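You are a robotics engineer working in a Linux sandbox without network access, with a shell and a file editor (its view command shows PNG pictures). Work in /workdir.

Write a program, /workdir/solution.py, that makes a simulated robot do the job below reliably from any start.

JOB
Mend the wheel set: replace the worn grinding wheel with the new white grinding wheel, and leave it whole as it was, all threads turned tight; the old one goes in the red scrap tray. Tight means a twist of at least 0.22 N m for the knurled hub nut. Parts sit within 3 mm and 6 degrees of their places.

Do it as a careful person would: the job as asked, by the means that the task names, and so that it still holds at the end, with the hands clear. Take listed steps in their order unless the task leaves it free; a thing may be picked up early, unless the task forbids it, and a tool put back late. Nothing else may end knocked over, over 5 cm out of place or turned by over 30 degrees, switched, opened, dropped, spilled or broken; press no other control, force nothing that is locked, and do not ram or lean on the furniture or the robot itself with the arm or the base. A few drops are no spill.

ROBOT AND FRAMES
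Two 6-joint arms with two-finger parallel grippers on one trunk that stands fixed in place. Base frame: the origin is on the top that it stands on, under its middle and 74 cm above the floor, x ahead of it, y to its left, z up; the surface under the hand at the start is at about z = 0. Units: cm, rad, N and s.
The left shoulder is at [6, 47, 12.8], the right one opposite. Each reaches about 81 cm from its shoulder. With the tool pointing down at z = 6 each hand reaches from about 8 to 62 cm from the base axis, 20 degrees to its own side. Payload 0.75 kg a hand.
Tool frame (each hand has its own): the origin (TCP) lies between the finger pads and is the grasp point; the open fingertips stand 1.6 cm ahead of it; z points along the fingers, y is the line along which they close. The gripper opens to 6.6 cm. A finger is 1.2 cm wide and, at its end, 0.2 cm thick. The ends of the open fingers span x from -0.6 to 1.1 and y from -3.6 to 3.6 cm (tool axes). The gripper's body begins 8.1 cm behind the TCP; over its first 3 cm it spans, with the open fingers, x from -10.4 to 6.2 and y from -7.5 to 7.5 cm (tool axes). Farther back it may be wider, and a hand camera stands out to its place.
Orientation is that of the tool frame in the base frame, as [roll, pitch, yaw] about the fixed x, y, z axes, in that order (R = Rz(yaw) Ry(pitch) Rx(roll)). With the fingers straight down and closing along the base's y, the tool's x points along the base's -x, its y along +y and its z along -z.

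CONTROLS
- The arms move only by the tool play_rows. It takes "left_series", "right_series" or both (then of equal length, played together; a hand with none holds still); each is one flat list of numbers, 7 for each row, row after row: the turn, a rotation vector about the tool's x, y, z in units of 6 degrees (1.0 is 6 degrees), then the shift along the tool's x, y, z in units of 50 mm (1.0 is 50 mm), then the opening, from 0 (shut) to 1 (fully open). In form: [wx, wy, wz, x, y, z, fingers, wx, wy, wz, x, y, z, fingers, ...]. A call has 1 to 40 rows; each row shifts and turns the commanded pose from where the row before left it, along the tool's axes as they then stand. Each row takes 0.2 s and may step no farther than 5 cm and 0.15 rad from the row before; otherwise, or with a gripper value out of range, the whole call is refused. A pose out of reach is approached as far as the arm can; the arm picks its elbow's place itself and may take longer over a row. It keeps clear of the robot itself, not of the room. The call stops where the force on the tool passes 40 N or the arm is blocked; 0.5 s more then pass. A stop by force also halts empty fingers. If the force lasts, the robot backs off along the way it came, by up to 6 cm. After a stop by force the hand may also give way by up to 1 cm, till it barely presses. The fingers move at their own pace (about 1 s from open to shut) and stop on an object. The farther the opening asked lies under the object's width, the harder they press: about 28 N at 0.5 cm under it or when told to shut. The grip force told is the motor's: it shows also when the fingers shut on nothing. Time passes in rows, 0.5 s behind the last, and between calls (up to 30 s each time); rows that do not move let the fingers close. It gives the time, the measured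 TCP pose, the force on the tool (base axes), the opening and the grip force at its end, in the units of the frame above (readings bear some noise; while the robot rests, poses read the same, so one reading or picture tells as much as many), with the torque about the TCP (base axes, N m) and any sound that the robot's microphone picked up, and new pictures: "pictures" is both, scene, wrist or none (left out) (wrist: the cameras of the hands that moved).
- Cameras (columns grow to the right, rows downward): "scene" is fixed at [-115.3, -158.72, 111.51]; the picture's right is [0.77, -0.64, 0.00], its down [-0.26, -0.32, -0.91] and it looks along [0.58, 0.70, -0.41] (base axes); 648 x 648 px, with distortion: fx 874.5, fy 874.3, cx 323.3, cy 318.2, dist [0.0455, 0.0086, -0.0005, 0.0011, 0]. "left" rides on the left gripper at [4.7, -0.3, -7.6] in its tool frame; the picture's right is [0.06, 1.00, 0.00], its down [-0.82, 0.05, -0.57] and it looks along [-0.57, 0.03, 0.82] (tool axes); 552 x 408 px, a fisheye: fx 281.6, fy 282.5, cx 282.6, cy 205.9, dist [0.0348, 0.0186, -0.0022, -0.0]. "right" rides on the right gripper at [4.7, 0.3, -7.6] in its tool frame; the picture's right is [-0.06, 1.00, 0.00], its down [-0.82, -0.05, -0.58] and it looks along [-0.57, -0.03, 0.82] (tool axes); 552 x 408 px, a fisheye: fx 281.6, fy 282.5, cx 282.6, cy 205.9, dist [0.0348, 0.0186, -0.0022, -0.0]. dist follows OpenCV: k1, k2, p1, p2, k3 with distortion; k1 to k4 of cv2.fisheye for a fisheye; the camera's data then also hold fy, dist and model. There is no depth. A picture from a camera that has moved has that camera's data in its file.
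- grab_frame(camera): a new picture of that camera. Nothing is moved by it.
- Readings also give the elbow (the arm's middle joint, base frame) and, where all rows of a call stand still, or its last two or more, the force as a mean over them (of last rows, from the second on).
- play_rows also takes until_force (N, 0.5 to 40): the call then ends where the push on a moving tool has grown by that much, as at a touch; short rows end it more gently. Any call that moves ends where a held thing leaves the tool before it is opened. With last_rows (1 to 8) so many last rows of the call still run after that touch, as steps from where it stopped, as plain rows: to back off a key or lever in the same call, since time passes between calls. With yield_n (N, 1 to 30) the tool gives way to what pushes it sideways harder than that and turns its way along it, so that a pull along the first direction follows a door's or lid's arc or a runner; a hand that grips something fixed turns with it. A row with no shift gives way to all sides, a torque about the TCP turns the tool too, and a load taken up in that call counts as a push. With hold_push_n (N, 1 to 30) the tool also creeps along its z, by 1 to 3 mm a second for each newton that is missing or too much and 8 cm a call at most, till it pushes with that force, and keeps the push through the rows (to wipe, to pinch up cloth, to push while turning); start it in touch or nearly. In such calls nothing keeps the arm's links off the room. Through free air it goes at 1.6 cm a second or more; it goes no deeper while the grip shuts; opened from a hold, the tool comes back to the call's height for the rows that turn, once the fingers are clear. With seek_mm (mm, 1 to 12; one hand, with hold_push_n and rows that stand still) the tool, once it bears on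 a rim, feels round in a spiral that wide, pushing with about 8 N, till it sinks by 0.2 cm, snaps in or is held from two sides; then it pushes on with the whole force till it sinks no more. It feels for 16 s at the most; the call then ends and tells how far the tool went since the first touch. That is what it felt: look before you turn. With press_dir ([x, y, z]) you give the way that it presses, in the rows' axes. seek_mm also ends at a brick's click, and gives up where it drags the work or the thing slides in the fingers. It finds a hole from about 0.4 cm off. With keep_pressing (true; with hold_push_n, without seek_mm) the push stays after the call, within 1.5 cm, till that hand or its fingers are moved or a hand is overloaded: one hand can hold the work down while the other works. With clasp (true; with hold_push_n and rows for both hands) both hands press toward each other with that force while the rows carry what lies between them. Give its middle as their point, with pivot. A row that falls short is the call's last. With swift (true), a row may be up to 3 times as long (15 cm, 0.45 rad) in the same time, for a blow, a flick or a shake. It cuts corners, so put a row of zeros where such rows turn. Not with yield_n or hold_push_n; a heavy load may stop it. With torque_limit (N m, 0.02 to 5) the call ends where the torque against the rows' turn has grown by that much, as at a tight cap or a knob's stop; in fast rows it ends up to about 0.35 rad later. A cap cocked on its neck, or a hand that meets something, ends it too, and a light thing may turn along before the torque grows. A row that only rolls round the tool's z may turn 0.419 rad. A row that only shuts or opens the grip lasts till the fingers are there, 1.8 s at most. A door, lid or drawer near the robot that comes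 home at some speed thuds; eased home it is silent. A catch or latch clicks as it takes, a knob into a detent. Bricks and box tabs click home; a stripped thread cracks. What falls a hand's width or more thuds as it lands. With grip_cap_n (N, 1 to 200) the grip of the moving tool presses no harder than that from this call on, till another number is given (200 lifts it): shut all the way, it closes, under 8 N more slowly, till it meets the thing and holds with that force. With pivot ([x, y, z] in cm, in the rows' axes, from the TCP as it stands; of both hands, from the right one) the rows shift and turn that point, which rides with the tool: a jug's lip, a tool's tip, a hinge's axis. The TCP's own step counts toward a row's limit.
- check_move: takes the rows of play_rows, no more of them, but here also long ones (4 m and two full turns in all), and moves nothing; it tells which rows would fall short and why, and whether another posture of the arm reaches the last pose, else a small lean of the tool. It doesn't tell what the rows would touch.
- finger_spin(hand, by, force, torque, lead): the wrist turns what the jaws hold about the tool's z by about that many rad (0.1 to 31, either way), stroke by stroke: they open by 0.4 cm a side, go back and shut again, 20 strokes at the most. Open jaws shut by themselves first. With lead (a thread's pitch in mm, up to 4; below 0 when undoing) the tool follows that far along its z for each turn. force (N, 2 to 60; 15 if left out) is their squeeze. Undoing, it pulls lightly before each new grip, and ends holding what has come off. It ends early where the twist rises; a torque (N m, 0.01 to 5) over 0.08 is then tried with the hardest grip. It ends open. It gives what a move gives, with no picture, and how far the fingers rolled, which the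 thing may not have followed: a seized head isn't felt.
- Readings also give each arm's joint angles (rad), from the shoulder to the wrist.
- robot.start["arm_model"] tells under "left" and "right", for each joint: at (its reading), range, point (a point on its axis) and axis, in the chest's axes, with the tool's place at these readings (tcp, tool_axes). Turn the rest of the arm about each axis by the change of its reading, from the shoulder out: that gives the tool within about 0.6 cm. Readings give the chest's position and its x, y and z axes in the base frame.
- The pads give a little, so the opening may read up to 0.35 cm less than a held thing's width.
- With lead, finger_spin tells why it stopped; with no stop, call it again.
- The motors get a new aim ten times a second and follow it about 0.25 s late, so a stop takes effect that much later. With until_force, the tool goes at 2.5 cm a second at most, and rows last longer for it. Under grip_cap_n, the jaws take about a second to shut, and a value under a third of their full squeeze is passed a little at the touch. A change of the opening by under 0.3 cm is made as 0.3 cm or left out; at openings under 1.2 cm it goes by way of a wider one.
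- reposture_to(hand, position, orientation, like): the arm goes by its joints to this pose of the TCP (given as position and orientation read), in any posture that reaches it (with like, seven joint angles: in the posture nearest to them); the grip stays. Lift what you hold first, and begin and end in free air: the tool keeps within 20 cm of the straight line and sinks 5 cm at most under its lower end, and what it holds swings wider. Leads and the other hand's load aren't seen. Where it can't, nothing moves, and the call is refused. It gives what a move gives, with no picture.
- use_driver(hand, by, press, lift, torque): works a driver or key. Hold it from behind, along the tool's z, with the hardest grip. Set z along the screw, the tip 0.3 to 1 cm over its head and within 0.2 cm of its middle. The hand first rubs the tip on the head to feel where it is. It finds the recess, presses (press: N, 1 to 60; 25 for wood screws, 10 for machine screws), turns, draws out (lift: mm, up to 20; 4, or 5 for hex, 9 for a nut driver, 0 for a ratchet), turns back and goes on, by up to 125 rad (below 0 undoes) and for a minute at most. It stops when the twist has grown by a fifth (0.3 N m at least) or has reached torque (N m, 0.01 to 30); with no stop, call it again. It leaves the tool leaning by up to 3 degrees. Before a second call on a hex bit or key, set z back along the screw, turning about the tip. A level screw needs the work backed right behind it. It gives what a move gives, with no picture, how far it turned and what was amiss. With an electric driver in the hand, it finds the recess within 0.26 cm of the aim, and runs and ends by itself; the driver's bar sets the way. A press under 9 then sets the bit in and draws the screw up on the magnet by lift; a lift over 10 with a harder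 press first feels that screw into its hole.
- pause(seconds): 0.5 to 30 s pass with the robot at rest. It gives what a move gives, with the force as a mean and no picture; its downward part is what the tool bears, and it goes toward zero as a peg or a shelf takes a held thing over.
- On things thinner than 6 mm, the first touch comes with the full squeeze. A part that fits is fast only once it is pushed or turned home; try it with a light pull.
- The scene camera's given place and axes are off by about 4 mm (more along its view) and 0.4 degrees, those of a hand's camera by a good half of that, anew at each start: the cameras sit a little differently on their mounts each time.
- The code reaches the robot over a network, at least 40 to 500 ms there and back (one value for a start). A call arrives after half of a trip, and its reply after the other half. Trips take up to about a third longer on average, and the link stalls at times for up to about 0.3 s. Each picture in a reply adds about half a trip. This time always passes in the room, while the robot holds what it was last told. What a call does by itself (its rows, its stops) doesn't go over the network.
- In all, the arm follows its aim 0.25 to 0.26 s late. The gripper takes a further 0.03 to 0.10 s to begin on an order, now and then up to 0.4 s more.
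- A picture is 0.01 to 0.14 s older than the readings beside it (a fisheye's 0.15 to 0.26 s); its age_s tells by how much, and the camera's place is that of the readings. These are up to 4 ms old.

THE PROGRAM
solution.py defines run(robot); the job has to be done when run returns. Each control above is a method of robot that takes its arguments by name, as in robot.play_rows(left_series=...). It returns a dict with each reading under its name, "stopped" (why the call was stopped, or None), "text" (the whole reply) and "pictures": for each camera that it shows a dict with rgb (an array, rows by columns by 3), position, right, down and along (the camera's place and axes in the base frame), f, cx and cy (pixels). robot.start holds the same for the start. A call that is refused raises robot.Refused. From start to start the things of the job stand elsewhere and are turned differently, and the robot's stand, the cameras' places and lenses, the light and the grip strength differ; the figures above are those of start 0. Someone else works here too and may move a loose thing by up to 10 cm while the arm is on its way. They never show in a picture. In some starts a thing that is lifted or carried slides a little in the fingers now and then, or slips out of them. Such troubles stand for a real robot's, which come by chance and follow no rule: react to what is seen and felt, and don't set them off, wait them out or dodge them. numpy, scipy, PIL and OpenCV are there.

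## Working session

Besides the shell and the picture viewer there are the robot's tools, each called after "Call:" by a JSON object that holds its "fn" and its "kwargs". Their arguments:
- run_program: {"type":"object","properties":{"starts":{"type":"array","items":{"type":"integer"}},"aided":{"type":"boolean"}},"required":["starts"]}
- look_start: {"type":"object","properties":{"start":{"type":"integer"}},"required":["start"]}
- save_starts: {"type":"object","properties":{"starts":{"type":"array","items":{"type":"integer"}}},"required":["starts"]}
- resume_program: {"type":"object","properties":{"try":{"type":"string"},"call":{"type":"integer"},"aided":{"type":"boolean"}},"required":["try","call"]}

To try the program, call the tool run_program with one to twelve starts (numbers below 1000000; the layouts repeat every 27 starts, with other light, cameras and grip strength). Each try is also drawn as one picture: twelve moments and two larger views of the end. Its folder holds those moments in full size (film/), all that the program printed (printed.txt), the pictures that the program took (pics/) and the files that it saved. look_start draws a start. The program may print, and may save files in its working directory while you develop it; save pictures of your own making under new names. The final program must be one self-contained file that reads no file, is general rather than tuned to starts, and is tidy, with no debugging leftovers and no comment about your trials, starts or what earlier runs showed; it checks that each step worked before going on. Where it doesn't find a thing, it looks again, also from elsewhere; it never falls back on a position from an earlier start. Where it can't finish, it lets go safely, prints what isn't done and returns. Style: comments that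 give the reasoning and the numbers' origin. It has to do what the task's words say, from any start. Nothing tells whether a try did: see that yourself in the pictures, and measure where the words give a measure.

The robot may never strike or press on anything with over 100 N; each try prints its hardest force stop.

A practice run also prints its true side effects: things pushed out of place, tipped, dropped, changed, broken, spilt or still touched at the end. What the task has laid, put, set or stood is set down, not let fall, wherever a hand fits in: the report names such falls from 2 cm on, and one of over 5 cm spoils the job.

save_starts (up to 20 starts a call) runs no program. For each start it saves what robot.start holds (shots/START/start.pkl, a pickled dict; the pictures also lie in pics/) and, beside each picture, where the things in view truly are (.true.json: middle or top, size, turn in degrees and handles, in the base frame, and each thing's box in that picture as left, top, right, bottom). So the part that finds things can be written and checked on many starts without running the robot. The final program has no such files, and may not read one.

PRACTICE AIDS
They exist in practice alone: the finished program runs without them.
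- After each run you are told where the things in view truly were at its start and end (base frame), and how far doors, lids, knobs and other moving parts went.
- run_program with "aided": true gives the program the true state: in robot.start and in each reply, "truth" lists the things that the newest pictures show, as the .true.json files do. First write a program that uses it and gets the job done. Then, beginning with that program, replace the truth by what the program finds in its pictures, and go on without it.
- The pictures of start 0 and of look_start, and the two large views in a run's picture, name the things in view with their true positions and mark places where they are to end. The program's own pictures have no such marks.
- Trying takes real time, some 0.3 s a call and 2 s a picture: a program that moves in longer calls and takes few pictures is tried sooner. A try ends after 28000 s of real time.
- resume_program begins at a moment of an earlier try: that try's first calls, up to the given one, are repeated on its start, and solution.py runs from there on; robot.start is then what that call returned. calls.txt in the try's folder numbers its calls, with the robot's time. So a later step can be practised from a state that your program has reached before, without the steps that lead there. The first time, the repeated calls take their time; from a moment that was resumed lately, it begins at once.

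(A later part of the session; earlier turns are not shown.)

```bash
cd /workdir; ls; ls src dev; wc -l src/*; cat dev/build.sh; cat src/00* src/10_geometry.py
```

```text
__pycache__
dev
old
pics
runs
shots
solution.py
src
start0
dev:
anal.py
anal2.py
base0.py
base1.py
build.sh
cam0.py
coll0.py
dbg.py
dims.py
exp1.py
exp10.py
exp2.py
exp3.py
exp4.py
exp5.py
exp6.py
exp7.py
exp8.py
exp9.py
exp_common.py
feas.py
fitlog.py
kin.py
layouts.py
mock.py
mont.py
off.py
r_survey.py
servo.py
servo2.py
t_col.py
t_map.py
t_mast.py
t_plan.py
t_sites.py
t_surv.py
t_why.py
vis1.py
why.py

src:
10_geometry.py
20_things.py
30_vision.py
40_arm.py
50_room.py
60_ways.py
70_survey.py
  199 src/10_geometry.py
  169 src/20_things.py
  264 src/30_vision.py
  162 src/40_arm.py
  110 src/50_room.py
  212 src/60_ways.py
  161 src/70_survey.py
 1277 total
#!/bin/sh
# usage: build.sh [extra files]
cd /workdir; cat src/*.py "$@" > solution.py; python3 -m py_compile solution.py
import itertools

import numpy as np
import cv2
from scipy.spatial.transform import Rotation

UP = np.array([0.0, 0.0, 1.0])


class Trouble(Exception):
    """The job can't go on."""


class Mishap(Trouble):
    """A step went wrong in a way that is worth another attempt."""


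# ---------------------------------------------------------------- geometry

def about(axis, angle):
    """Rotation matrices about a coordinate axis (0, 1, 2), for one angle or an array of them."""
    R, i, j = np.zeros(np.shape(angle) + (3, 3)), (axis + 1) % 3, (axis + 2) % 3
    R[..., axis, axis], R[..., i, i], R[..., j, j] = 1, np.cos(angle), np.cos(angle)
    R[..., j, i], R[..., i, j] = np.sin(angle), -np.sin(angle)
    return R


def from_rotvec(vector):
    return Rotation.from_rotvec(vector).as_matrix()


def to_rotvec(matrix):
    return Rotation.from_matrix(matrix).as_rotvec()


def unit(v):
    return v / (np.linalg.norm(v, axis=-1, keepdims=True) + 1e-12)


def wrap(angle):
    return (angle + np.pi) % (2 * np.pi) - np.pi


def heading(angle):
    return np.array([np.cos(angle), np.sin(angle), 0.0])


def axes(z, x):
    """The frame with this z axis whose x axis is as near to `x` as can be."""
    z = unit(np.asarray(z, float))
    x = unit(x - z * np.dot(x, z))
    return np.column_stack([x, np.cross(z, x), z])


def between(poses, step=1.5, turn=0.08):
    """Poses (position, rotation) along straight lines through the given ones, as two arrays."""
    ps, Rs = [poses[0][0]], [poses[0][1]]
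    for (p0, R0), (p1, R1) in zip(poses, poses[1:]):
        w = to_rotvec(R0.T @ R1)
        n = max(1, int(np.ceil(max(np.linalg.norm(p1 - p0) / step, np.linalg.norm(w) / turn))))
        for t in np.arange(1, n + 1) / n:
            ps.append(p0 + t * (p1 - p0))
            Rs.append(R0 @ from_rotvec(t * w))
    return np.array(ps), np.array(Rs)


# ---------------------------------------------------------------- kinematics

# Link vectors in cm with all joints at zero, worked out from robot.start["arm_model"].
UPPER_ARM, FOREARM, HAND = np.array([5.95, 0.0, 30.0]), 30.0, 19.98

# What the readings of an arm get wrong, with the spread expected of each figure: the zeros of
# the six joints (the wrist's make up the stated 2 to 6 degrees), the base's place and lean,
# and the hand camera's place and turn on its mount (stated as about 2 mm and 0.2 degrees).
ERROR_SPREAD = np.r_[np.radians([0.8, 0.8, 0.8, 3, 3, 3]), [0.5] * 3, np.radians([0.6] * 2),
                     [0.25] * 3, np.radians([0.25] * 3)]


class Chain:
    """Kinematics of one arm. With `error` at zero it is the model that the readings follow."""

    def __init__(self, side, start):
        model = start["arm_model"][side]
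        self.sign = np.sign(model["axis"][0][2])
        self.shoulder = np.add(model["point"][1], start["chest position"])
        self.limits = np.delete(model["range"], 2, axis=0).T
        self.error = np.zeros(len(ERROR_SPREAD))

    def base(self):
        return self.shoulder + self.error[6:9], from_rotvec(np.r_[self.error[9:11], 0.0])

    def links(self, q):
        """Orientations of the six links, then the places of shoulder, elbow, wrist and TCP."""
        q = np.asarray(q) + self.error[:6]
        shoulder, R = self.base()
        turns = []
        for j, axis in enumerate((2, 1, 1, 2, 1, 2)):
            R = R @ about(axis, q[..., j] * (self.sign if axis == 2 else 1))
            turns.append(R)
        elbow = shoulder + turns[1] @ UPPER_ARM
        wrist = elbow + FOREARM * turns[2][..., 2]
        return turns, shoulder + 0 * elbow, elbow, wrist, wrist + HAND * R[..., 2]

    def pose(self, q):
        turns, _, _, _, tcp = self.links(q)
        return tcp, turns[5]

    def jacobian(self, q):
        """Motion of the TCP (cm) and turn of the tool (rad) per radian of each joint."""
        turns, shoulder, elbow, wrist, tcp = self.links(q)
        ax = np.stack([R[..., 1] if j in (1, 2, 4) else self.sign * R[..., 2]
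                       for j, R in enumerate(turns)], -2)
        at = np.stack([shoulder, shoulder, elbow, wrist, wrist, wrist], -2)
        return np.cross(ax, tcp[..., None, :] - at), ax

    def weight_torques(self, q):
        """The torques (N m) that the arm's own weight puts on its joints."""
        turns = self.links(q)[0]
        # Mass times lever (kg m) of all that a joint carries; estimates that only have to fit the sag.
        hand = 0.08 * turns[5][:, 2]
        fore = hand + 0.45 * turns[2][:, 2]
        upper = fore + turns[1] @ [0.15, 0, 0.75]
        return (np.cross([upper, upper, fore, hand, hand, hand], -9.81 * UP) * self.jacobian(q)[1]).sum(1)

    def solve(self, p, R, bend):
        """Elbow-up joint angles for poses, the wrist bent to the side `bend` (+1 or -1).

        NaN where out of reach; the limits are left to `margin`."""
        shoulder, lean = self.base()
        R = lean.T @ R
        d = (p - shoulder) @ lean - HAND * R[..., 2]
        upper, span = np.linalg.norm(UPPER_ARM), np.linalg.norm(d, axis=-1)
        span = np.where((span < upper + FOREARM - 0.1) & (span > 5), span, np.nan)
        yaw = np.arctan2(d[..., 1], d[..., 0])
        line = np.arctan2(np.hypot(d[..., 0], d[..., 1]), d[..., 2])
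        lift = (line - np.arccos((upper ** 2 + span ** 2 - FOREARM ** 2) / (2 * upper * span))
                - np.arctan2(UPPER_ARM[0], UPPER_ARM[2]))
        fore = line + np.arccos((FOREARM ** 2 + span ** 2 - upper ** 2) / (2 * FOREARM * span))
        M = np.swapaxes(about(2, yaw) @ about(1, np.nan_to_num(fore)), -1, -2) @ R
        roll = np.arctan2(bend * M[..., 1, 2], bend * M[..., 0, 2])
        spin = np.arctan2(bend * M[..., 2, 1], -bend * M[..., 2, 0])
        pitch = bend * np.arccos(np.clip(M[..., 2, 2], -1, 1))
        q = np.stack([self.sign * yaw, lift, fore - lift, self.sign * roll, pitch, self.sign * spin], -1)
        return wrap(q - self.error[:6])

    def margin(self, q):
        """How far (rad) the joints are from their ends; below zero also where there is no solution."""
        return np.nan_to_num(np.minimum(q - self.limits[0], self.limits[1] - q), nan=-1.0).min(-1)


BODY_SPHERES = 21  # so many of the hand's spheres, the last ones, are not on the fingers


def hand_spheres(gap):
    """The hand as spheres (x, y, z, radius) in the tool frame, the fingers `gap` cm apart.

    The rail and the bracket on -x have the stated spans; the fingers' taper is as the
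    other hand's camera sees it."""
    finger = [(0.25, 0.2, 1.2, 0.45), (0.2, 0.7, -0.4, 0.8), (0.9, 1.2, -2.5, 1.1), (-0.9, 1.2, -2.5, 1.1),
              (2.0, 1.6, -5.0, 1.3), (-2.0, 1.6, -5.0, 1.3), (1.2, 1.6, -7.0, 1.3), (-1.2, 1.6, -7.0, 1.3)]
    spheres = [(x, s * (gap / 2 + y), z, r) for s in (-1, 1) for x, y, z, r in finger]
    spheres += [(x, y, z, 0.3) for x in (-2, 2) for y in (-7.2, -4.5, 4.5, 7.2) for z in (-8.4, -10.2)]
    spheres += [(4.5, 0, -9, 1.8), (0, 0, -12, 3), (0, 0, -16, 3.3), (-5, 0, -13, 2), (-8.3, 0, -13, 2.9)]
    return np.array(spheres)


def arm_spheres(chain, q, hand):
    """Centres (poses, spheres, 3) and radii of the spheres on the hand, upper arm and forearm."""
    turns, shoulder, elbow, wrist, tcp = chain.links(np.atleast_2d(q))
    on_hand = tcp[:, None] + hand[:, :3] @ np.swapaxes(turns[5], 1, 2)
    on_arm = [shoulder + length * turns[1][..., 2] for length in (6, 12, 18, 24, 30)]
    on_arm += [elbow + t * (wrist - elbow) for t in np.linspace(0, 1, 6)]
    radii = [3.5, 3, 3, 3, 3, 3.6, 3.1, 3.1, 3.1, 3.1, 3.8]
    return np.concatenate([on_hand, np.stack(on_arm, 1)], 1), np.r_[hand[:, 3], radii]


def box_distance(excess):
    """Signed distance to a box or cylinder from how far a point lies beyond each of its half sizes."""
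    return np.linalg.norm(np.maximum(excess, 0), axis=-1) + np.minimum(excess.max(-1), 0)


def rod_distance(P, a, b, radius):
    v = np.subtract(b, a)
    t = np.clip((P - a) @ v / (v @ v), 0, 1)
    return np.linalg.norm(P - a - t[..., None] * v, axis=-1) - radius


def sphere_gaps(P, radii, Q, other_radii):
    return (np.linalg.norm(P[:, :, None] - Q[:, None], axis=-1) - other_radii).min(2) - radii


def base_distance(P, shoulder):
    """Distance to an arm's base: its plate, its motor, the shoulder on that and the box behind it."""
    X = P - shoulder * [1, 1, 0]
    radial = np.hypot(X[..., 0], X[..., 1])
    return np.min([box_distance(np.stack([radial - 10.5, X[..., 2] - 1.5], -1)),
                   box_distance(np.stack([radial - 6.5, X[..., 2] - 9.0], -1)),
                   box_distance(np.stack([radial - 5.5, X[..., 2] - 16.0], -1)),
                   box_distance(np.abs(X - [-14, 0, 0]) - [6.5, 5.5, 6.0])], 0)cat: 'src/00*': No such file or directory
```

```bash
cd /workdir; cat src/20_things.py src/30_vision.py
```

```text
# ---------------------------------------------------------------- the things

# Colours (RGB) of upward faces in even light; pictures are scaled so that the bench has its one.
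COLOURS = {"bench": (140, 165, 195), "pink": (226, 160, 175), "label": (50, 85, 160),
           "white": (225, 224, 216), "black": (48, 48, 50), "brass": (150, 115, 40),
           "steel": (120, 120, 120), "green": (28, 90, 50), "tan": (170, 168, 158),
           "soot": (75, 75, 76), "faded": (90, 105, 135), "blue": (25, 45, 100),
           "red": (160, 38, 43), "grey": (130, 130, 128), "paper": (215, 210, 200)}


def disc(radius, foot, top, colour, bore=0.0):
    return ("disc", (radius, bore), foot, top, colour)


def block(half_x, half_y, foot, top, colour):
    return ("block", (half_x, half_y), foot, top, colour)


def wheel_shape(colour):
    """150 x 13 x 31.75 mm, as printed on the wheels' labels."""
    return [disc(7.5, 0, 1.3, colour, 1.7), disc(3.97, 1.3, 1.31, "label", 1.7)]


# Sizes in cm as measured in pictures, each thing from the middle of its foot. The leaflet's
# block is thicker and wider than its sheet, since it is placed less exactly than the rest.
SHAPES = {
    "hub": [block(6, 6, 0, 1.05, "blue"), disc(2.4, 1.05, 5.9, "blue"), disc(2.9, 5.9, 6.9, "steel"),
            disc(1.52, 6.9, 14.9, "steel"), disc(1.3, 14.9, 16.65, "steel")],
    "worn wheel": [disc(7.5, 0, 1.3, "soot", 1.7), disc(6.85, 1.3, 1.305, "tan", 1.7),
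                   disc(3.97, 1.3, 1.31, "faded", 1.7)],
    "white wheel": wheel_shape("white"), "pink wheel": wheel_shape("pink"),
    "spacer": [disc(2.9, 0, 2.5, "green", 1.7)], "flange": [disc(2.9, 0, 1.6, "steel", 1.7)],
    "collar": [disc(2.25, 0, 1.5, "brass", 1.7)], "nut": [disc(2.48, 0, 2.0, "black", 1.4)],
    "rest": [disc(4.5, 0, 0.63, "black"), disc(2.8, 0.63, 3.4, "white"), disc(1.2, 3.4, 4.3, "white")],
    "tray": [block(10, 11, 0, 3, "red")],
    "leaflet": [block(1.5, 22, 0, 32, "paper")],
    "mast foot": [disc(5.0, 0, 4.3, "grey"), disc(4.0, 4.3, 11, "blue")], "mast": [disc(3.0, 0, 52, "blue")],
}

# Height of each part's foot on the hub: the hub's shoulder plus the parts under it.
SEATS = {"worn wheel": 6.9, "white wheel": 6.9, "spacer": 8.2, "pink wheel": 10.7, "flange": 12.0,
         "collar": 13.6, "nut": 15.15}
SPINDLE_TIP = 16.65
ON_REST, IN_TRAY = 3.4, 0.4  # heights of a wheel's foot there


def circle(radius, z, count=16):
    t = np.linspace(0, 2 * np.pi, count, endpoint=False)
    return np.column_stack([radius * np.cos(t), radius * np.sin(t), z + 0 * t])


def rectangle(half_x, half_y, z):
    points = circle(1, z, 24)
    points[:, :2] *= [half_x, half_y] / np.abs(points[:, :2]).max(1, keepdims=True)
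    return points


def sheet(ys, zs, x=0.0):
    return np.array([(x, y, z) for y in ys for z in zs])


def wheel_marks(colour):
    return [(circle(7.0, 1.3), colour, True), (circle(4.6, 1.3), colour, True),
            (circle(3.5, 1.3), "label", True), (circle(8.5, 0.65), colour, False)]


def ring_marks(name):
    _, (radius, bore), _, top, colour = SHAPES[name][0]
    return [(circle((radius + bore) / 2, top), colour, True), (circle(radius + 1.0, top / 2), colour, False)]


# How a thing is recognised: groups of points on and around it that must, or must not, have a colour.
MARKS = {
    "pink wheel": wheel_marks("pink"), "white wheel": wheel_marks("white"),
    "worn wheel": [(circle(7.2, 1.3), "soot", True), (circle(6.2, 1.3), "tan", True),
                   (circle(4.6, 1.3), "tan", True), (circle(3.4, 1.3), "faded", True)],
    **{name: ring_marks(name) for name in ("spacer", "flange", "collar", "nut")},
    "rest": [(circle(2.1, 3.4), "white", True), (circle(3.9, 0.63), "black", True),
             (circle(5.4, 0), "black", False)],
    "tray": [(rectangle(9.2, 10.2, 2.5), "red", True), (rectangle(11.3, 12.3, 1.5), "red", False)],
    "leaflet": [(sheet((-20, 20), np.arange(2, 30, 3)), "paper", True),
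                (sheet(np.arange(-18, 19, 3), (1.0, 29.5)), "paper", True),
                (sheet((-22.5, 22.5), np.arange(1, 14, 2)), "paper", False),
                (sheet(np.arange(-18, 19, 3), (-0.8,), -1.3), "paper", False)],
}


class Thing:
    """A thing of known shape, its pose, and what it is `on` (None: the bench)."""

    def __init__(self, name, p, R=None, on=None):
        self.name, self.pieces, self.on = name, SHAPES[name], on
        self.p, self.R = np.array(p, float), np.eye(3) if R is None else R
        self.radius, self.height = self.pieces[0][1][0], self.pieces[0][3]
        self.is_wheel = name.endswith("wheel")
        self.outlined = name not in ("leaflet", "mast", "mast foot")  # those shapes are only rough

    def distance(self, P):
        X = (P - self.p) @ self.R
        radial = np.hypot(X[..., 0], X[..., 1])[..., None]
        found = []
        for kind, size, foot, top, _ in self.pieces:
            across = radial - size[0] if kind == "disc" else np.abs(X[..., :2]) - size
            along = np.abs(X[..., 2:] - (foot + top) / 2) - (top - foot) / 2
            found.append(box_distance(np.concatenate([across, along], -1)))
        return np.min(found, 0)

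    def outline(self, eye, step):
        """Points on all edges that `eye` might see, and the edges' directions (own frame)."""
        eye = (eye - self.p) @ self.R
        points, tangents = [], []

        def line(a, b):
            count = int(np.linalg.norm(b - a) / step)
            points.append(a + np.outer((np.arange(count) + 0.5) / max(count, 1), b - a))
            tangents.append(np.tile(unit(b - a), (count, 1)))

        for kind, size, foot, top, _ in self.pieces:
            for z in (top, foot) if top - foot > 0.1 else (top,):
                if kind == "block":
                    corners = np.array([(x * size[0], y * size[1], z)
                                        for x, y in ((1, 1), (1, -1), (-1, -1), (-1, 1))])
                    for i in range(4):
                        line(corners[i], corners[i - 1])
                else:
                    for radius in filter(None, size):
                        points.append(circle(radius, z, max(12, int(2 * np.pi * radius / step))))
                        tangents.append(np.cross(UP, points[-1]) / radius)
            if kind == "disc" and np.hypot(*eye[:2]) > size[0]:
                for side in (-1, 1):
                    t = np.arctan2(eye[1], eye[0]) + side * np.arccos(size[0] / np.hypot(*eye[:2]))
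                    line(size[0] * heading(t) + foot * UP, size[0] * heading(t) + top * UP)
        return np.vstack(points), np.vstack(tangents)


def cast_rays(things, eye, rays):
    """For each ray: how far it goes, the colour it meets and a number for that face (0: bench)."""
    depth = np.where(rays[:, 2] < -1e-6, eye[2] / np.maximum(-rays[:, 2], 1e-6), 1e4)
    colour = np.tile(np.array(COLOURS["bench"], float), (len(rays), 1))
    face, number = np.zeros(len(rays), int), 0
    for thing in things:
        o, d = (eye - thing.p) @ thing.R, rays @ thing.R
        d = np.where(np.abs(d) < 1e-9, 1e-9, d)
        a, b = d[:, 0] ** 2 + d[:, 1] ** 2, d[:, :2] @ o[:2]

        def through_tube(radius):
            square = b * b - a * (o[:2] @ o[:2] - radius ** 2)
            root = np.sqrt(np.maximum(square, 0))
            return (-b - root) / a, np.where(square > 0, (root - b) / a, -1e5)

        for kind, size, foot, top, name in thing.pieces:
            number += 2
            near, far = np.sort([(foot - o[2]) / d[:, 2], (top - o[2]) / d[:, 2]], axis=0)
            if kind == "disc":
                enter, leave = through_tube(size[0])
            else:
                walls = np.sort([(s * np.array(size) - o[:2]) / d[:, :2] for s in (-1, 1)], axis=0)
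                enter, leave = walls[0].max(1), walls[1].min(1)
            t = np.maximum(near, enter)
            if kind == "disc" and size[1]:
                enter, out = through_tube(size[1])
                t = np.where((enter < t) & (t < out), out, t)
            hit = (t < np.minimum(far, leave)) & (t > 0) & (t < depth)
            upright = (t > near)[hit]
            depth[hit], face[hit] = t[hit], number + upright
            colour[hit] = np.outer(np.where(upright, 0.72, 1.0), COLOURS[name])  # sides get less light
    return depth, colour, face


# ---------------------------------------------------------------- pictures

# The hull of one finger in the tool frame (x, y beyond its inner tip, z).
FINGER_HULL = np.array([(-0.6, 0, 1.7), (0.7, 0, 1.7), (0.7, 0.3, 1.7), (3.4, 0.4, -4.8), (3.4, 2.9, -4.8),
                        (-3, 0.4, -5.5), (-3, 2.9, -5.5), (-2.4, 0.5, -8), (-2.4, 3, -8), (2, 3, -7)])


def tint(colour):
    """A colour without its brightness; the offset keeps the grain of dark pixels out of it."""
    return unit(colour + 12.0)


def likeness(colour, expected):
    return np.exp(-np.square(tint(colour) - tint(expected)).sum(-1) / 0.04)


def camera_axes(picture):
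    left, _, right = np.linalg.svd(np.column_stack([picture[k] for k in ("right", "down", "along")]))
    return left @ right


class View:
    """A picture from a hand. Its camera stands where the arm's calibrated chain puts it, plus a
    `slack` (shift and turn) of its own."""

    def __init__(self, picture, arm):
        self.picture, self.arm, self.q = picture, arm, arm.q.copy()
        self.rgb = picture["rgb"].astype(np.float32)
        self.slack = np.zeros(6)
        self.place()
        self.mask_fingers(arm.gap)
        self.balance()

    def mounted(self):
        p, R = self.arm.chain.pose(self.q)
        error = self.arm.chain.error
        return p + R @ (self.arm.camera_p + error[11:14]), R @ from_rotvec(error[14:]) @ self.arm.camera_R

    def place(self):
        p, R = self.mounted()
        self.p, self.R = p + self.slack[:3], from_rotvec(self.slack[3:]) @ R

    def error_jacobian(self):
        """How the camera shifts and turns with each of the arm's error figures."""
        error, columns = self.arm.chain.error, []
        p, R = self.mounted()
        for i in range(len(error)):
            error[i] += 1e-4
            p1, R1 = self.mounted()
            error[i] -= 1e-4
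            columns.append(np.r_[p1 - p, to_rotvec(R1 @ R.T)] / 1e-4)
        return np.array(columns).T

    def mask_fingers(self, gap):
        p, R = self.arm.chain.pose(self.q)
        mask = np.zeros(self.rgb.shape[:2], np.uint8)
        for side in (-1, 1):
            hull = (FINGER_HULL + [0, gap / 2, 0]) * [1, side, 1]
            points = np.array([a + t * (b - a) for a in hull for b in hull for t in (0, 0.25, 0.5)])
            cv2.fillConvexPoly(mask, cv2.convexHull(self.project(points @ R.T + p).astype(np.int32)), 1)
        self.clear = cv2.dilate(mask, np.ones((17, 17), np.uint8)) == 0

    def balance(self):
        """Take out exposure and colour cast by the bench, the commonest bluish colour between the arms."""
        uv = self.project(np.mgrid[-6:36:1.5, -40:40:1.5, 0:1].reshape(3, -1).T)
        seen = self.sample(uv[None])[0][self.shows(uv)] + 1
        seen = seen[(seen[:, 2] > 1.08 * seen[:, 0]) & (seen[:, 2] < 1.9 * seen[:, 0]) & (seen[:, 1] > 45)]
        if len(seen) > 40:
            self.arm.gain = COLOURS["bench"] / np.median(seen, 0)
        self.rgb *= self.arm.gain

    def off_centre(self, angle):
        """The fisheye's distance from the picture's centre, in focal lengths, for an angle off its axis."""
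        return angle * np.polyval(np.r_[self.picture["dist"][::-1], 1], angle * angle)

    def project(self, P):
        X, picture = (P - self.p) @ self.R, self.picture
        r = np.hypot(X[..., :1], X[..., 1:2]) + 1e-9
        scale = self.off_centre(np.minimum(np.arctan2(r, X[..., 2:]), 1.6)) / r
        return X[..., :2] * scale * [picture["f"], picture["fy"]] + [picture["cx"], picture["cy"]]

    def depths(self, things):
        """How far each pixel's ray goes till it meets one of the things, for every fourth pixel."""
        picture, angles = self.picture, np.linspace(0, 1.6, 80)
        v, u = np.mgrid[2:self.rgb.shape[0] + 2:4, 2:self.rgb.shape[1] + 2:4]
        x, y = (u - picture["cx"]) / picture["f"], (v - picture["cy"]) / picture["fy"]
        r = np.hypot(x, y) + 1e-9
        angle = np.interp(r, self.off_centre(angles), angles)
        rays = np.stack([x / r * np.sin(angle), y / r * np.sin(angle), np.cos(angle)], -1) @ self.R.T
        return cast_rays(things, self.p, rays.reshape(-1, 3))[0].reshape(u.shape)

    def coloured(self, name):
        """How much each pixel has a named colour, from 0 to 1; shade and shine are allowed for."""
        seen, expected = cv2.GaussianBlur(self.rgb, (0, 0), 0.8), np.array(COLOURS[name], np.float32)
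        spread = 0.065 + 0.33 * np.linalg.norm(tint(expected) - tint(0 * expected))  # strong colours vary more
        brighter = np.log((seen.mean(2) + 20) / (expected.mean() + 20))
        off = (np.square((tint(seen) - tint(expected)) / spread).sum(2)
               + np.square(brighter / (1.0 if name in ("steel", "brass", "red") else 0.65)))
        return 1 / (1 + off ** 2)

    def shows(self, uv, border=4):
        """Which pixel places lie in the picture and not behind the hand's own fingers."""
        limit = np.array(self.clear.shape[::-1]) - 1
        inside = ((uv > border) & (uv < limit - border)).all(-1)
        at = np.clip(uv, 0, limit).round().astype(int)
        return inside & self.clear[at[..., 1], at[..., 0]]

    def sample(self, uv):
        uv = uv.astype(np.float32)
        return cv2.remap(self.rgb, uv[..., 0], uv[..., 1], cv2.INTER_LINEAR, borderMode=cv2.BORDER_REPLICATE)


class Search:
    """Looks for a thing in some views by its marks; marks that the `others` hide don't count."""

    def __init__(self, views, thing, others):
        self.views, self.thing, self.marks = views, thing, MARKS[thing.name]
        self.depths = [view.depths([t for t in others if t is not thing]) for view in views]
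        self.colours = [{colour: view.coloured(colour) for _, colour, _ in self.marks} for view in views]

    def scores(self, trials):
        """From 0 to 1 for each trial (x, y, z, further turn about the vertical)."""
        trials = np.atleast_2d(trials)
        turns, total = about(2, trials[:, 3]) @ self.thing.R, 1.0
        for points, colour, wanted in self.marks:
            P = trials[:, None, :3] + points @ np.swapaxes(turns, 1, 2)
            good = seen = 0
            for view, depths, colours in zip(self.views, self.depths, self.colours):
                uv = view.project(P)
                shown = view.shows(uv)
                u, v = np.moveaxis((uv * shown[..., None]).round().astype(int), -1, 0)
                shown &= np.linalg.norm(P - view.p, axis=-1) < depths[v // 4, u // 4] + 1.5
                like = colours[colour][v, u]
                good, seen = good + (shown * (like if wanted else 1 - like)).sum(1), seen + shown.sum(1)
            total = total * good / np.maximum(seen, 0.5 * len(points))  # half of a group has to be in view
        return total ** (1 / len(self.marks))

    def best(self, trials, step, turn=0.0):
        """The best of trials that lie `step` and `turn` apart, refined between them, and its score."""
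        for _ in range(4):
            scores = self.scores(trials)
            # The score has a flat top, so take the middle of that.
            found = trials[scores.argmax()]
            near = (np.abs(trials - found) <= [1.01 * step, 1.01 * step, 0.01, 1.01 * turn]).all(1)
            found = trials[near & (scores >= scores.max() - 0.01)].mean(0)
            step, turn = step / 2, turn / 2
            trials = found + np.mgrid[-2:3, -2:3, 0:1, -2:3].reshape(4, -1).T * [step, step, 0, turn]
            trials = np.unique(trials, axis=0)
        return found, scores.max()


class Edges:
    """The edges of the things that a view should show, with the colours on their two sides."""

    def __init__(self, view, things, spacing=4.0):
        self.view = view
        pixel, rows = 1 / view.picture["f"], []
        for i, thing in enumerate(things):
            if thing.outlined:
                own, along = thing.outline(view.p, spacing * pixel * np.linalg.norm(thing.p - view.p))
                rows.append(np.column_stack([own, own @ thing.R.T + thing.p, along @ thing.R.T,
                                             np.full(len(own), i)]))
        rows = np.vstack(rows)
        rows = rows[view.shows(view.project(rows[:, 3:6]))]
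        rays = unit(rows[:, 3:6] - view.p)
        across = unit(np.cross(rays, rows[:, 6:9]))
        depth = cast_rays(things, view.p, rays)[0]
        (_, a, face_a), (_, b, face_b), (_, _, wide_a), (_, _, wide_b) = (
            cast_rays(things, view.p, rays + across * pixel * k) for k in (0.7, -0.7, 2.5, -2.5))
        # Keep edges that nothing hides and that have 2.5 pixels of one face on either side.
        keep = ((depth > np.linalg.norm(rows[:, 3:6] - view.p, axis=1) - 0.15) & (face_a != face_b)
                & (face_a == wide_a) & (face_b == wide_b))
        rows, self.a, self.b = rows[keep], a[keep], b[keep]
        self.own, self.P, self.thing = rows[:, :3], rows[:, 3:6], rows[:, 9].astype(int)
        self.uv = view.project(self.P)
        along = unit(view.project(self.P + 0.01 * rows[:, 6:9]) - self.uv)
        self.normal = along[:, ::-1] * [1, -1]
        outward = view.project(self.P + 0.01 * across[keep]) - self.uv
        self.normal *= np.sign((outward * self.normal).sum(1))[:, None]
        self.target, self.score = self.uv, np.zeros(len(rows))
        self.miss = self.weight = self.score

    def match(self, reach):
        """Find each edge in the picture within `reach` pixels along its normal."""
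        if not len(self.uv):
            return
        s = np.arange(-reach - 3, reach + 3.01, 0.5)
        line = self.uv[:, None] + s[:, None] * self.normal[:, None]
        sideways = self.normal[:, None, ::-1] * [1, -1]
        colours = np.mean([self.view.sample(line + k * sideways) for k in (-1.2, 0, 1.2)], 0)
        a = (colours[:, 9:-3] + colours[:, 8:-4] + colours[:, 7:-5]) / 3
        b = (colours[:, 3:-9] + colours[:, 4:-8] + colours[:, 5:-7]) / 3
        step, s = np.linalg.norm(a - b, axis=2), s[6:-6]
        like_a = likeness(colours[:, 11:-1], self.a[:, None])
        like_b = likeness(colours[:, 1:-11], self.b[:, None])
        sense = np.maximum((unit(a - b) * unit(self.a - self.b)[:, None]).sum(2), 0)
        contrast = np.tanh(step / (0.06 * np.linalg.norm(a + b, axis=2) + 5))
        score = contrast * (0.25 + 0.75 * sense) * (0.3 * (like_a + like_b) + 0.4 * like_a * like_b)
        peak = np.pad((step[:, 1:-1] >= step[:, :-2]) & (step[:, 1:-1] > step[:, 2:]), ((0, 0), (1, 1)))
        j = np.clip((score * peak * np.exp(-0.5 * (s / reach) ** 2)).argmax(1), 1, len(s) - 2)
        i = np.arange(len(j))
        before, at, after = step[i, j - 1], step[i, j], step[i, j + 1]
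        offset = s[j] + 0.25 * np.clip((before - after) / np.minimum(before - 2 * at + after, -1e-6), -1, 1)
        self.target = self.uv + offset[:, None] * self.normal
        self.score = (score * peak)[i, j]


def adjust(views, things, loose=(), slack=(0.03, 0.001), arms=(), reaches=(6, 4, 3, 2), edges=None):
    """Fit poses so that the things' edges fall on those in the pictures (robust Gauss-Newton).

    loose: (things that move as one, spreads of their shift and turn), one entry for each group.
    slack: spreads (cm, rad) of each hand camera's own shift and turn.
    arms: the arms whose error figures are fitted too.
    edges: matches to begin with. Returns the matches of each view."""
    first_view, first_arm = 6 * len(loose), 6 * (len(loose) + len(views))
    count = len(ERROR_SPREAD)
    spreads = np.concatenate([spread for _, spread in loose] + [np.repeat(slack, 3)] * len(views)
                             + [ERROR_SPREAD] * len(arms))
    stiffness = 1 / np.maximum(spreads, 1e-6) ** 2
    moved = np.zeros(first_view)
    for reach in reaches:
        if edges is None or reach is not reaches[0]:
            edges = [Edges(view, things) for view in views]
            for found in edges:
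                found.match(reach)
        by_error = [view.error_jacobian() if view.arm in arms else None for view in views]
        for _ in range(4):
            H = np.diag(stiffness)
            g = -stiffness * np.concatenate([moved] + [view.slack for view in views]
                                            + [arm.chain.error for arm in arms])
            places, turns = np.array([t.p for t in things]), np.array([t.R for t in things])
            for k, (view, found) in enumerate(zip(views, edges)):
                P = places[found.thing] + np.einsum("nij,nj->ni", turns[found.thing], found.own)
                uv = view.project(P)
                G = np.stack([((view.project(P + 0.01 * e) - uv) * found.normal).sum(1) / 0.01
                              for e in np.eye(3)], 1)
                found.miss = ((found.target - uv) * found.normal).sum(1)
                found.weight = found.score * (found.score > 0.12) / (1 + (found.miss / (0.3 * reach)) ** 2) ** 2
                J = np.zeros((len(P), len(g)))
                for i, (group, _) in enumerate(loose):
                    of = np.isin(found.thing, [things.index(t) for t in group])
                    J[of, 6 * i:6 * i + 6] = np.hstack([G, np.cross(P - group[0].p, G)])[of]
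                camera = -np.hstack([G, np.cross(P - view.p, G)])
                J[:, first_view + 6 * k:first_view + 6 * k + 6] = camera
                if by_error[k] is not None:
                    at = first_arm + count * arms.index(view.arm)
                    J[:, at:at + count] = camera @ by_error[k]
                # Neighbouring edge points share their errors, so each counts as good to a pixel only.
                H += J.T @ (J * found.weight[:, None])
                g += J.T @ (found.miss * found.weight)
            step = np.linalg.solve(H, g)
            moved += step[:first_view]
            for i, (group, _) in enumerate(loose):
                pivot, turn = group[0].p, from_rotvec(step[6 * i + 3:6 * i + 6])
                for thing in group:
                    thing.p, thing.R = pivot + turn @ (thing.p - pivot) + step[6 * i:6 * i + 3], turn @ thing.R
            for i, arm in enumerate(arms):
                arm.chain.error += step[first_arm + count * i:first_arm + count * (i + 1)]
            for k, view in enumerate(views):
                view.slack += step[first_view + 6 * k:first_view + 6 * k + 6]
                view.place()
    return edges
```

```bash
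cd /workdir; cat src/40_arm.py src/50_room.py
```

```text
# ---------------------------------------------------------------- one arm

# The joints as their readings show them in free moves: how far (rad) a command has to lead before
# the joint overcomes its friction, how that grows with the joint's load (rad per N m), and how far
# the joint gives under the arm's own weight (rad per N m).
FRICTION = np.array([3.2, 8.6, 4.9, 4.3, 4.5, 3.7]) / 1000
FRICTION_BY_LOAD = np.array([0, 1.25, 0.85, 0, 0, 0]) / 1000
SOFTNESS = np.array([0, 2.7, 1.6, 9.4, 4.4, 0]) / 1000
SOFTNESS_TO_LOAD = np.array([0, 4.6, 4.3, 22, 8, 87]) / 1000  # the motors make up for part of the own weight only
FULL_GAP = 6.6
PINCH = 5.8  # from the TCP to the middle of a wheel held by its rim; the fingers then lap it by 3.3 cm


class Arm:
    """Moves one arm in true coordinates.

    Rows are steps of the commanded pose, so that pose is tracked in `aim`. The commands lead the
    wanted joint angles (`goal`) by the friction (`rubbing`, -1 to 1 for each joint) and by the
    sag under the arm's own weight and under a `weight` between the fingers."""

    def __init__(self, robot, side):
        self.robot, self.side = robot, side
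        self.as_read, self.chain = Chain(side, robot.start), Chain(side, robot.start)
        self.read(robot.start)
        p, R = self.aim = self.as_read.pose(self.q)
        picture = robot.start["pictures"][side]
        self.camera_p, self.camera_R = R.T @ (picture["position"] - p), R.T @ camera_axes(picture)
        self.opening, self.goal = self.gap, self.q.copy()
        self.rubbing = np.zeros(6)
        self.weight = 0.0
        self.held = self.in_hand = None  # the part in the fingers, and its pose in the tool frame
        # Up in front of its own shoulder an arm is out of the other one's way.
        self.home = self.chain.solve(self.chain.shoulder + [22, 0, 19], axes(-UP, heading(np.pi)), 1)
        self.claim = None  # postures that the other arm has to leave room for
        self.gain = np.ones(3, np.float32)

    def read(self, reply):
        """Take over a reply's readings; the pose has finer digits than the joint angles."""
        self.reply, side = reply, self.side
        q = np.delete(reply[side + "_joint angles"], 2)
        p, R = self.as_read.pose(q)
        shift, turn = self.as_read.jacobian(q)
        seen = Rotation.from_euler("xyz", reply[side + "_orientation"]).as_matrix()
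        A = np.vstack([shift.T / 0.01, turn.T / 0.0005, np.eye(6) / 0.001])
        b = np.r_[(reply[side + "_position"] - p) / 0.01, to_rotvec(seen @ R.T) / 0.0005, np.zeros(6)]
        self.q = q + np.linalg.lstsq(A, b, rcond=None)[0]
        self.gap = reply[side + "_grip_width"]
        self.twist = abs(reply[side + "_moment"][2])

    @property
    def pose(self):
        return self.chain.pose(self.q)

    @property
    def bend(self):
        return 1 if self.goal[4] > 0 else -1

    def spheres(self):
        """Where the arm is, or is going to be."""
        P, radii = arm_spheres(self.chain, self.q if self.claim is None else self.claim, hand_spheres(self.gap))
        return P.reshape(1, -1, 3), np.tile(radii, len(P))

    def lost_aim(self):
        """After a stop the robot sets the commanded pose to the measured one."""
        self.aim, self.goal, self.rubbing = self.as_read.pose(self.q), self.q.copy(), np.zeros(6)

    def command(self, q):
        """The joint angles to ask for so that the arm, coming from its last goal, stops at q."""
        self.rubbing = np.clip(self.rubbing + (q - self.goal) / 0.003, -1, 1)
        self.goal = np.array(q)
        own, (shift, turn) = self.chain.weight_torques(q), self.chain.jacobian(q)
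        load = -self.weight / 100 * (shift + np.cross(turn, PINCH * self.chain.pose(q)[1][:, 2]))[:, 2]
        friction = FRICTION + FRICTION_BY_LOAD * np.abs(own + load)
        return q + friction * self.rubbing - SOFTNESS * own - SOFTNESS_TO_LOAD * load

    def play(self, path, openings=None, **options):
        """Run through joint angles, a row for each. Returns why the robot stopped, or None."""
        rows = []
        for i, q in enumerate(path):
            if openings is not None:
                self.opening = openings[i]
            ps, Rs = between([self.aim, self.as_read.pose(self.command(q))], 4.5, 0.14)
            for k in range(1, len(ps)):
                rows.append(np.r_[to_rotvec(Rs[k - 1].T @ Rs[k]) / np.radians(6),
                                  (ps[k] - ps[k - 1]) @ Rs[k - 1] / 5, np.clip(self.opening / FULL_GAP, 0, 1)])
            self.aim = ps[-1], Rs[-1]
        for first in range(0, len(rows), 40):
            series = {self.side + "_series": np.ravel(rows[first:first + 40]).tolist()}
            self.read(self.robot.play_rows(**series, **options))
            if self.reply["stopped"] or "out of reach" in self.reply["text"]:
                self.lost_aim()
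                return self.reply["stopped"] or "out of reach"
        return None

    def line(self, poses, step=1.5, turn=0.08):
        """Joint angles along straight lines from the present goal through true poses."""
        ps, Rs = between([self.chain.pose(self.goal)] + list(poses), step, turn)
        path = self.chain.solve(ps[1:], Rs[1:], self.bend)
        if (self.chain.margin(path) < 0).any():
            raise Mishap(f"the {self.side} arm cannot reach a pose")
        return path

    def glide(self, *poses, step=1.5, turn=0.08, **options):
        return self.play(self.line(poses, step, turn), **options)

    def settle(self, p=None, R=None, within=0.1, tries=4):
        """In free air: go to a pose (the goal, if none is given) and correct what is still lacking."""
        stopped = p is not None and self.glide((p, R))
        goal = self.goal.copy()
        for _ in range(tries):
            (p, R), (now_p, now_R) = self.as_read.pose(goal), self.as_read.pose(self.q)
            shift, turn = now_p - p, to_rotvec(now_R @ R.T)
            if stopped or np.linalg.norm(shift) > 2.0:
                raise Mishap(f"the {self.side} hand met something")
            if np.linalg.norm(shift) < within and np.linalg.norm(turn) < 0.1 * within:
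                break
            # The commanded pose is not where it was thought to be, by about as much as the hand is off.
            self.aim = self.aim[0] + 0.7 * shift, from_rotvec(0.7 * turn) @ self.aim[1]
            self.goal = self.q.copy()
            stopped = self.play([goal, goal])

    def swing(self, goal):
        """Go to joint angles by the joints, which also passes through a straight wrist.

        A long swing is made in pieces, so that the robot has no cause to choose a way of its own."""
        for count in range(1, 6):
            tcp = self.chain.pose(np.linspace(self.goal, goal, 8 * count + 1))[0]
            pieces = [tcp[8 * i:8 * i + 9] for i in range(count)]
            if all(rod_distance(P, P[0], P[-1] + 1e-6, 0).max() < 14 and P[:, 2].min() > P[[0, -1], 2].min() - 3.5
                   for P in pieces):
                break
        for q in np.linspace(self.goal, goal, count + 1)[1:]:
            before = self.goal, self.rubbing
            command = self.command(q)
            p, R = self.as_read.pose(command)
            try:
                self.read(self.robot.reposture_to(
                    hand=self.side, position=p.tolist(), like=np.insert(command, 2, 0).tolist(),
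                    orientation=Rotation.from_matrix(R).as_euler("xyz").tolist()))
            except self.robot.Refused:
                self.goal, self.rubbing = before
                raise
            self.aim = p, R
            if self.reply["stopped"]:
                self.lost_aim()
                raise Mishap(f"the {self.side} arm was stopped: {self.reply['stopped']}")

    def fingers(self, opening, rows=1, **options):
        self.rubbing = np.zeros(6)
        return self.play([self.goal] * rows, np.linspace(self.gap, opening, rows + 1)[1:], **options)

    def rest(self):
        """Take the lead for the friction off: a joint that stands with it creeps on by that much."""
        self.rubbing = np.zeros(6)
        return self.play([self.goal] * 2)

    def look(self):
        """A picture from this hand, taken when the arm has rested for longer than the picture's age."""
        self.rest()
        return View(self.robot.grab_frame(camera=self.side)["pictures"][self.side], self)


# ---------------------------------------------------------------- keeping clear

WALL = 60.0  # the wall beside the bench begins this far from the robot's middle
GOOD = 2.5  # a clearance in cm beyond which more is no better


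def load_spheres(part, p, R):
    """A part as spheres in the tool frame, where it has the pose p, R."""
    radius = 1.0 if part.is_wheel else 1.25
    centres = circle(part.radius - 0.8 * radius, part.height / 2, 18 if part.is_wheel else 8)
    if part.is_wheel:
        centres = np.vstack([centres, circle(3.8, part.height / 2, 8)])
    return np.column_stack([p + centres @ R.T, np.full(len(centres), radius)])


class Room:
    """The arms and all that they have to keep clear of."""

    def __init__(self, arms):
        self.arms = arms
        self.things = [Thing("mast foot", (0, 0, 0)), Thing("mast", (0, 0, 7), about(1, -0.3))]
        self.unknown_up_to = 0.0  # hands keep above this height while the things aren't all found
        self.random = np.random.default_rng(0)

    def named(self, name):
        return [thing for thing in self.things if thing.name == name]

    def other(self, arm):
        return self.arms[arm is self.arms[0]]

    def group(self, base):
        """A thing and all that is on it."""
        return [base] + [thing for thing in self.things if thing.on is base]

    def distance(self, P, skip=()):
        return np.min([thing.distance(P) for thing in self.things if thing not in skip], 0)

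    def clearance(self, arm, q, gap, touching=(), carried=None, load=np.zeros((0, 4)), floor=0.0):
        """For each posture: the least distance from the arm and its load to anything else, up to GOOD.

        touching: the things that the fingers and the load are meant to come close to.
        carried, load: a part in the fingers, and its spheres in the tool frame."""
        q = np.atleast_2d(q)
        least = np.minimum(12 * (arm.chain.margin(q) - 0.03), GOOD)
        reached = least > 0
        hand = np.vstack([load, hand_spheres(gap)])
        count, tips = len(hand), len(hand) - BODY_SPHERES
        if not reached.any():
            return least
        P, radii = arm_spheres(arm.chain, q[reached], hand)
        found = [self.distance(P, [carried, *touching]) - radii, WALL - np.abs(P[..., 1]) - radii]
        found += [thing.distance(P[:, tips:]) - radii[tips:] for thing in touching if thing is not carried]
        # The height over the bench is known far better than any other distance.
        found.append(8 * (P[..., 2] - radii - max(floor, self.unknown_up_to))[:, len(load):count])
        # The robot shortens rows without a word where the hand nears its own body, hence the 1.5 cm.
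        own = slice(count, count + 8)  # the upper arm and the elbow's half of the forearm
        found.append(sphere_gaps(P[:, :count], radii[:count], P[:, own], radii[own]) - 1.5)
        found += [base_distance(P[:, :count], a.chain.shoulder) - radii[:count] - 1.5 for a in self.arms]
        found.append(sphere_gaps(P, radii, *self.other(arm).spheres()) - 1.5)
        least[reached] = np.minimum(least[reached], np.concatenate(found, 1).min(1))
        return least

    def route(self, arm, goal, direct=True):
        """Postures to swing through to `goal` with an empty hand, or None."""
        def clearances(q):
            return self.clearance(arm, q, FULL_GAP, floor=3.0)

        def free(a, b):
            q, wanted = np.linspace(a, b, int(np.abs(b - a).max() / 0.04) + 2), 1.8
            # Near a tight start or goal, the way need not be much wider than it is there.
            for end, there in zip(ends, tight):
                wanted = np.minimum(wanted, there - 0.2 + 3 * np.abs(q - end).max(1))
            return bool((clearances(q) > wanted).all())

        ends = np.array([arm.goal, goal])
        tight = clearances(ends)
        if direct and free(arm.goal, goal):
            return [goal]
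        for spread in (0.15, 0.3, 0.6):
            vias = arm.goal + self.random.random((120, 1)) * (goal - arm.goal)
            vias += self.random.normal(0, spread, vias.shape)
            vias = vias[clearances(vias) > 2.0]
            vias = vias[np.argsort(np.abs(vias - arm.goal).max(1) + np.abs(vias - goal).max(1))][:25]
            firsts, lasts = [], []
            for via in vias:
                firsts += [via] * free(arm.goal, via)
                lasts += [via] * free(via, goal)
                if firsts and lasts and firsts[-1] is lasts[-1]:
                    return [via, goal]
            for first, last in itertools.product(firsts[:5], lasts[:5]):
                if free(first, last):
                    return [first, last, goal]
        return None

    def viewpoints(self, arm, target, distances, looked_at=()):
        """Clear postures from which the hand's camera has `target` in free view, just over the fingertips."""
        away, rise, bearing, roll = (a.ravel() for a in np.meshgrid(
            distances, np.radians([45, 60, 75]), np.radians(np.arange(0, 360, 30)), np.radians(np.arange(0, 360, 30))))
        facing = about(2, bearing) @ about(1, -np.pi / 2 - rise) @ about(2, roll)
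        eyes = target - away[:, None] * facing[..., 2]
        R = facing @ about(1, 0.3)  # the line of sight lies 0.3 rad from the tool's z, toward its -x
        q = np.vstack([arm.chain.solve(eyes - R @ arm.camera_p, R, bend) for bend in (1, -1)])
        eyes = np.vstack([eyes, eyes])
        usable = self.clearance(arm, q, FULL_GAP, floor=6.0) >= 2.0
        q, eyes = q[usable], eyes[usable]
        sight = eyes[:, None] + np.linspace(0.1, 0.75, 10)[:, None] * (target - eyes)[:, None]
        hidden = np.minimum(self.distance(sight, looked_at), sphere_gaps(sight, 0, *self.other(arm).spheres()))
        return q[hidden.min(1) > 3.0]
```

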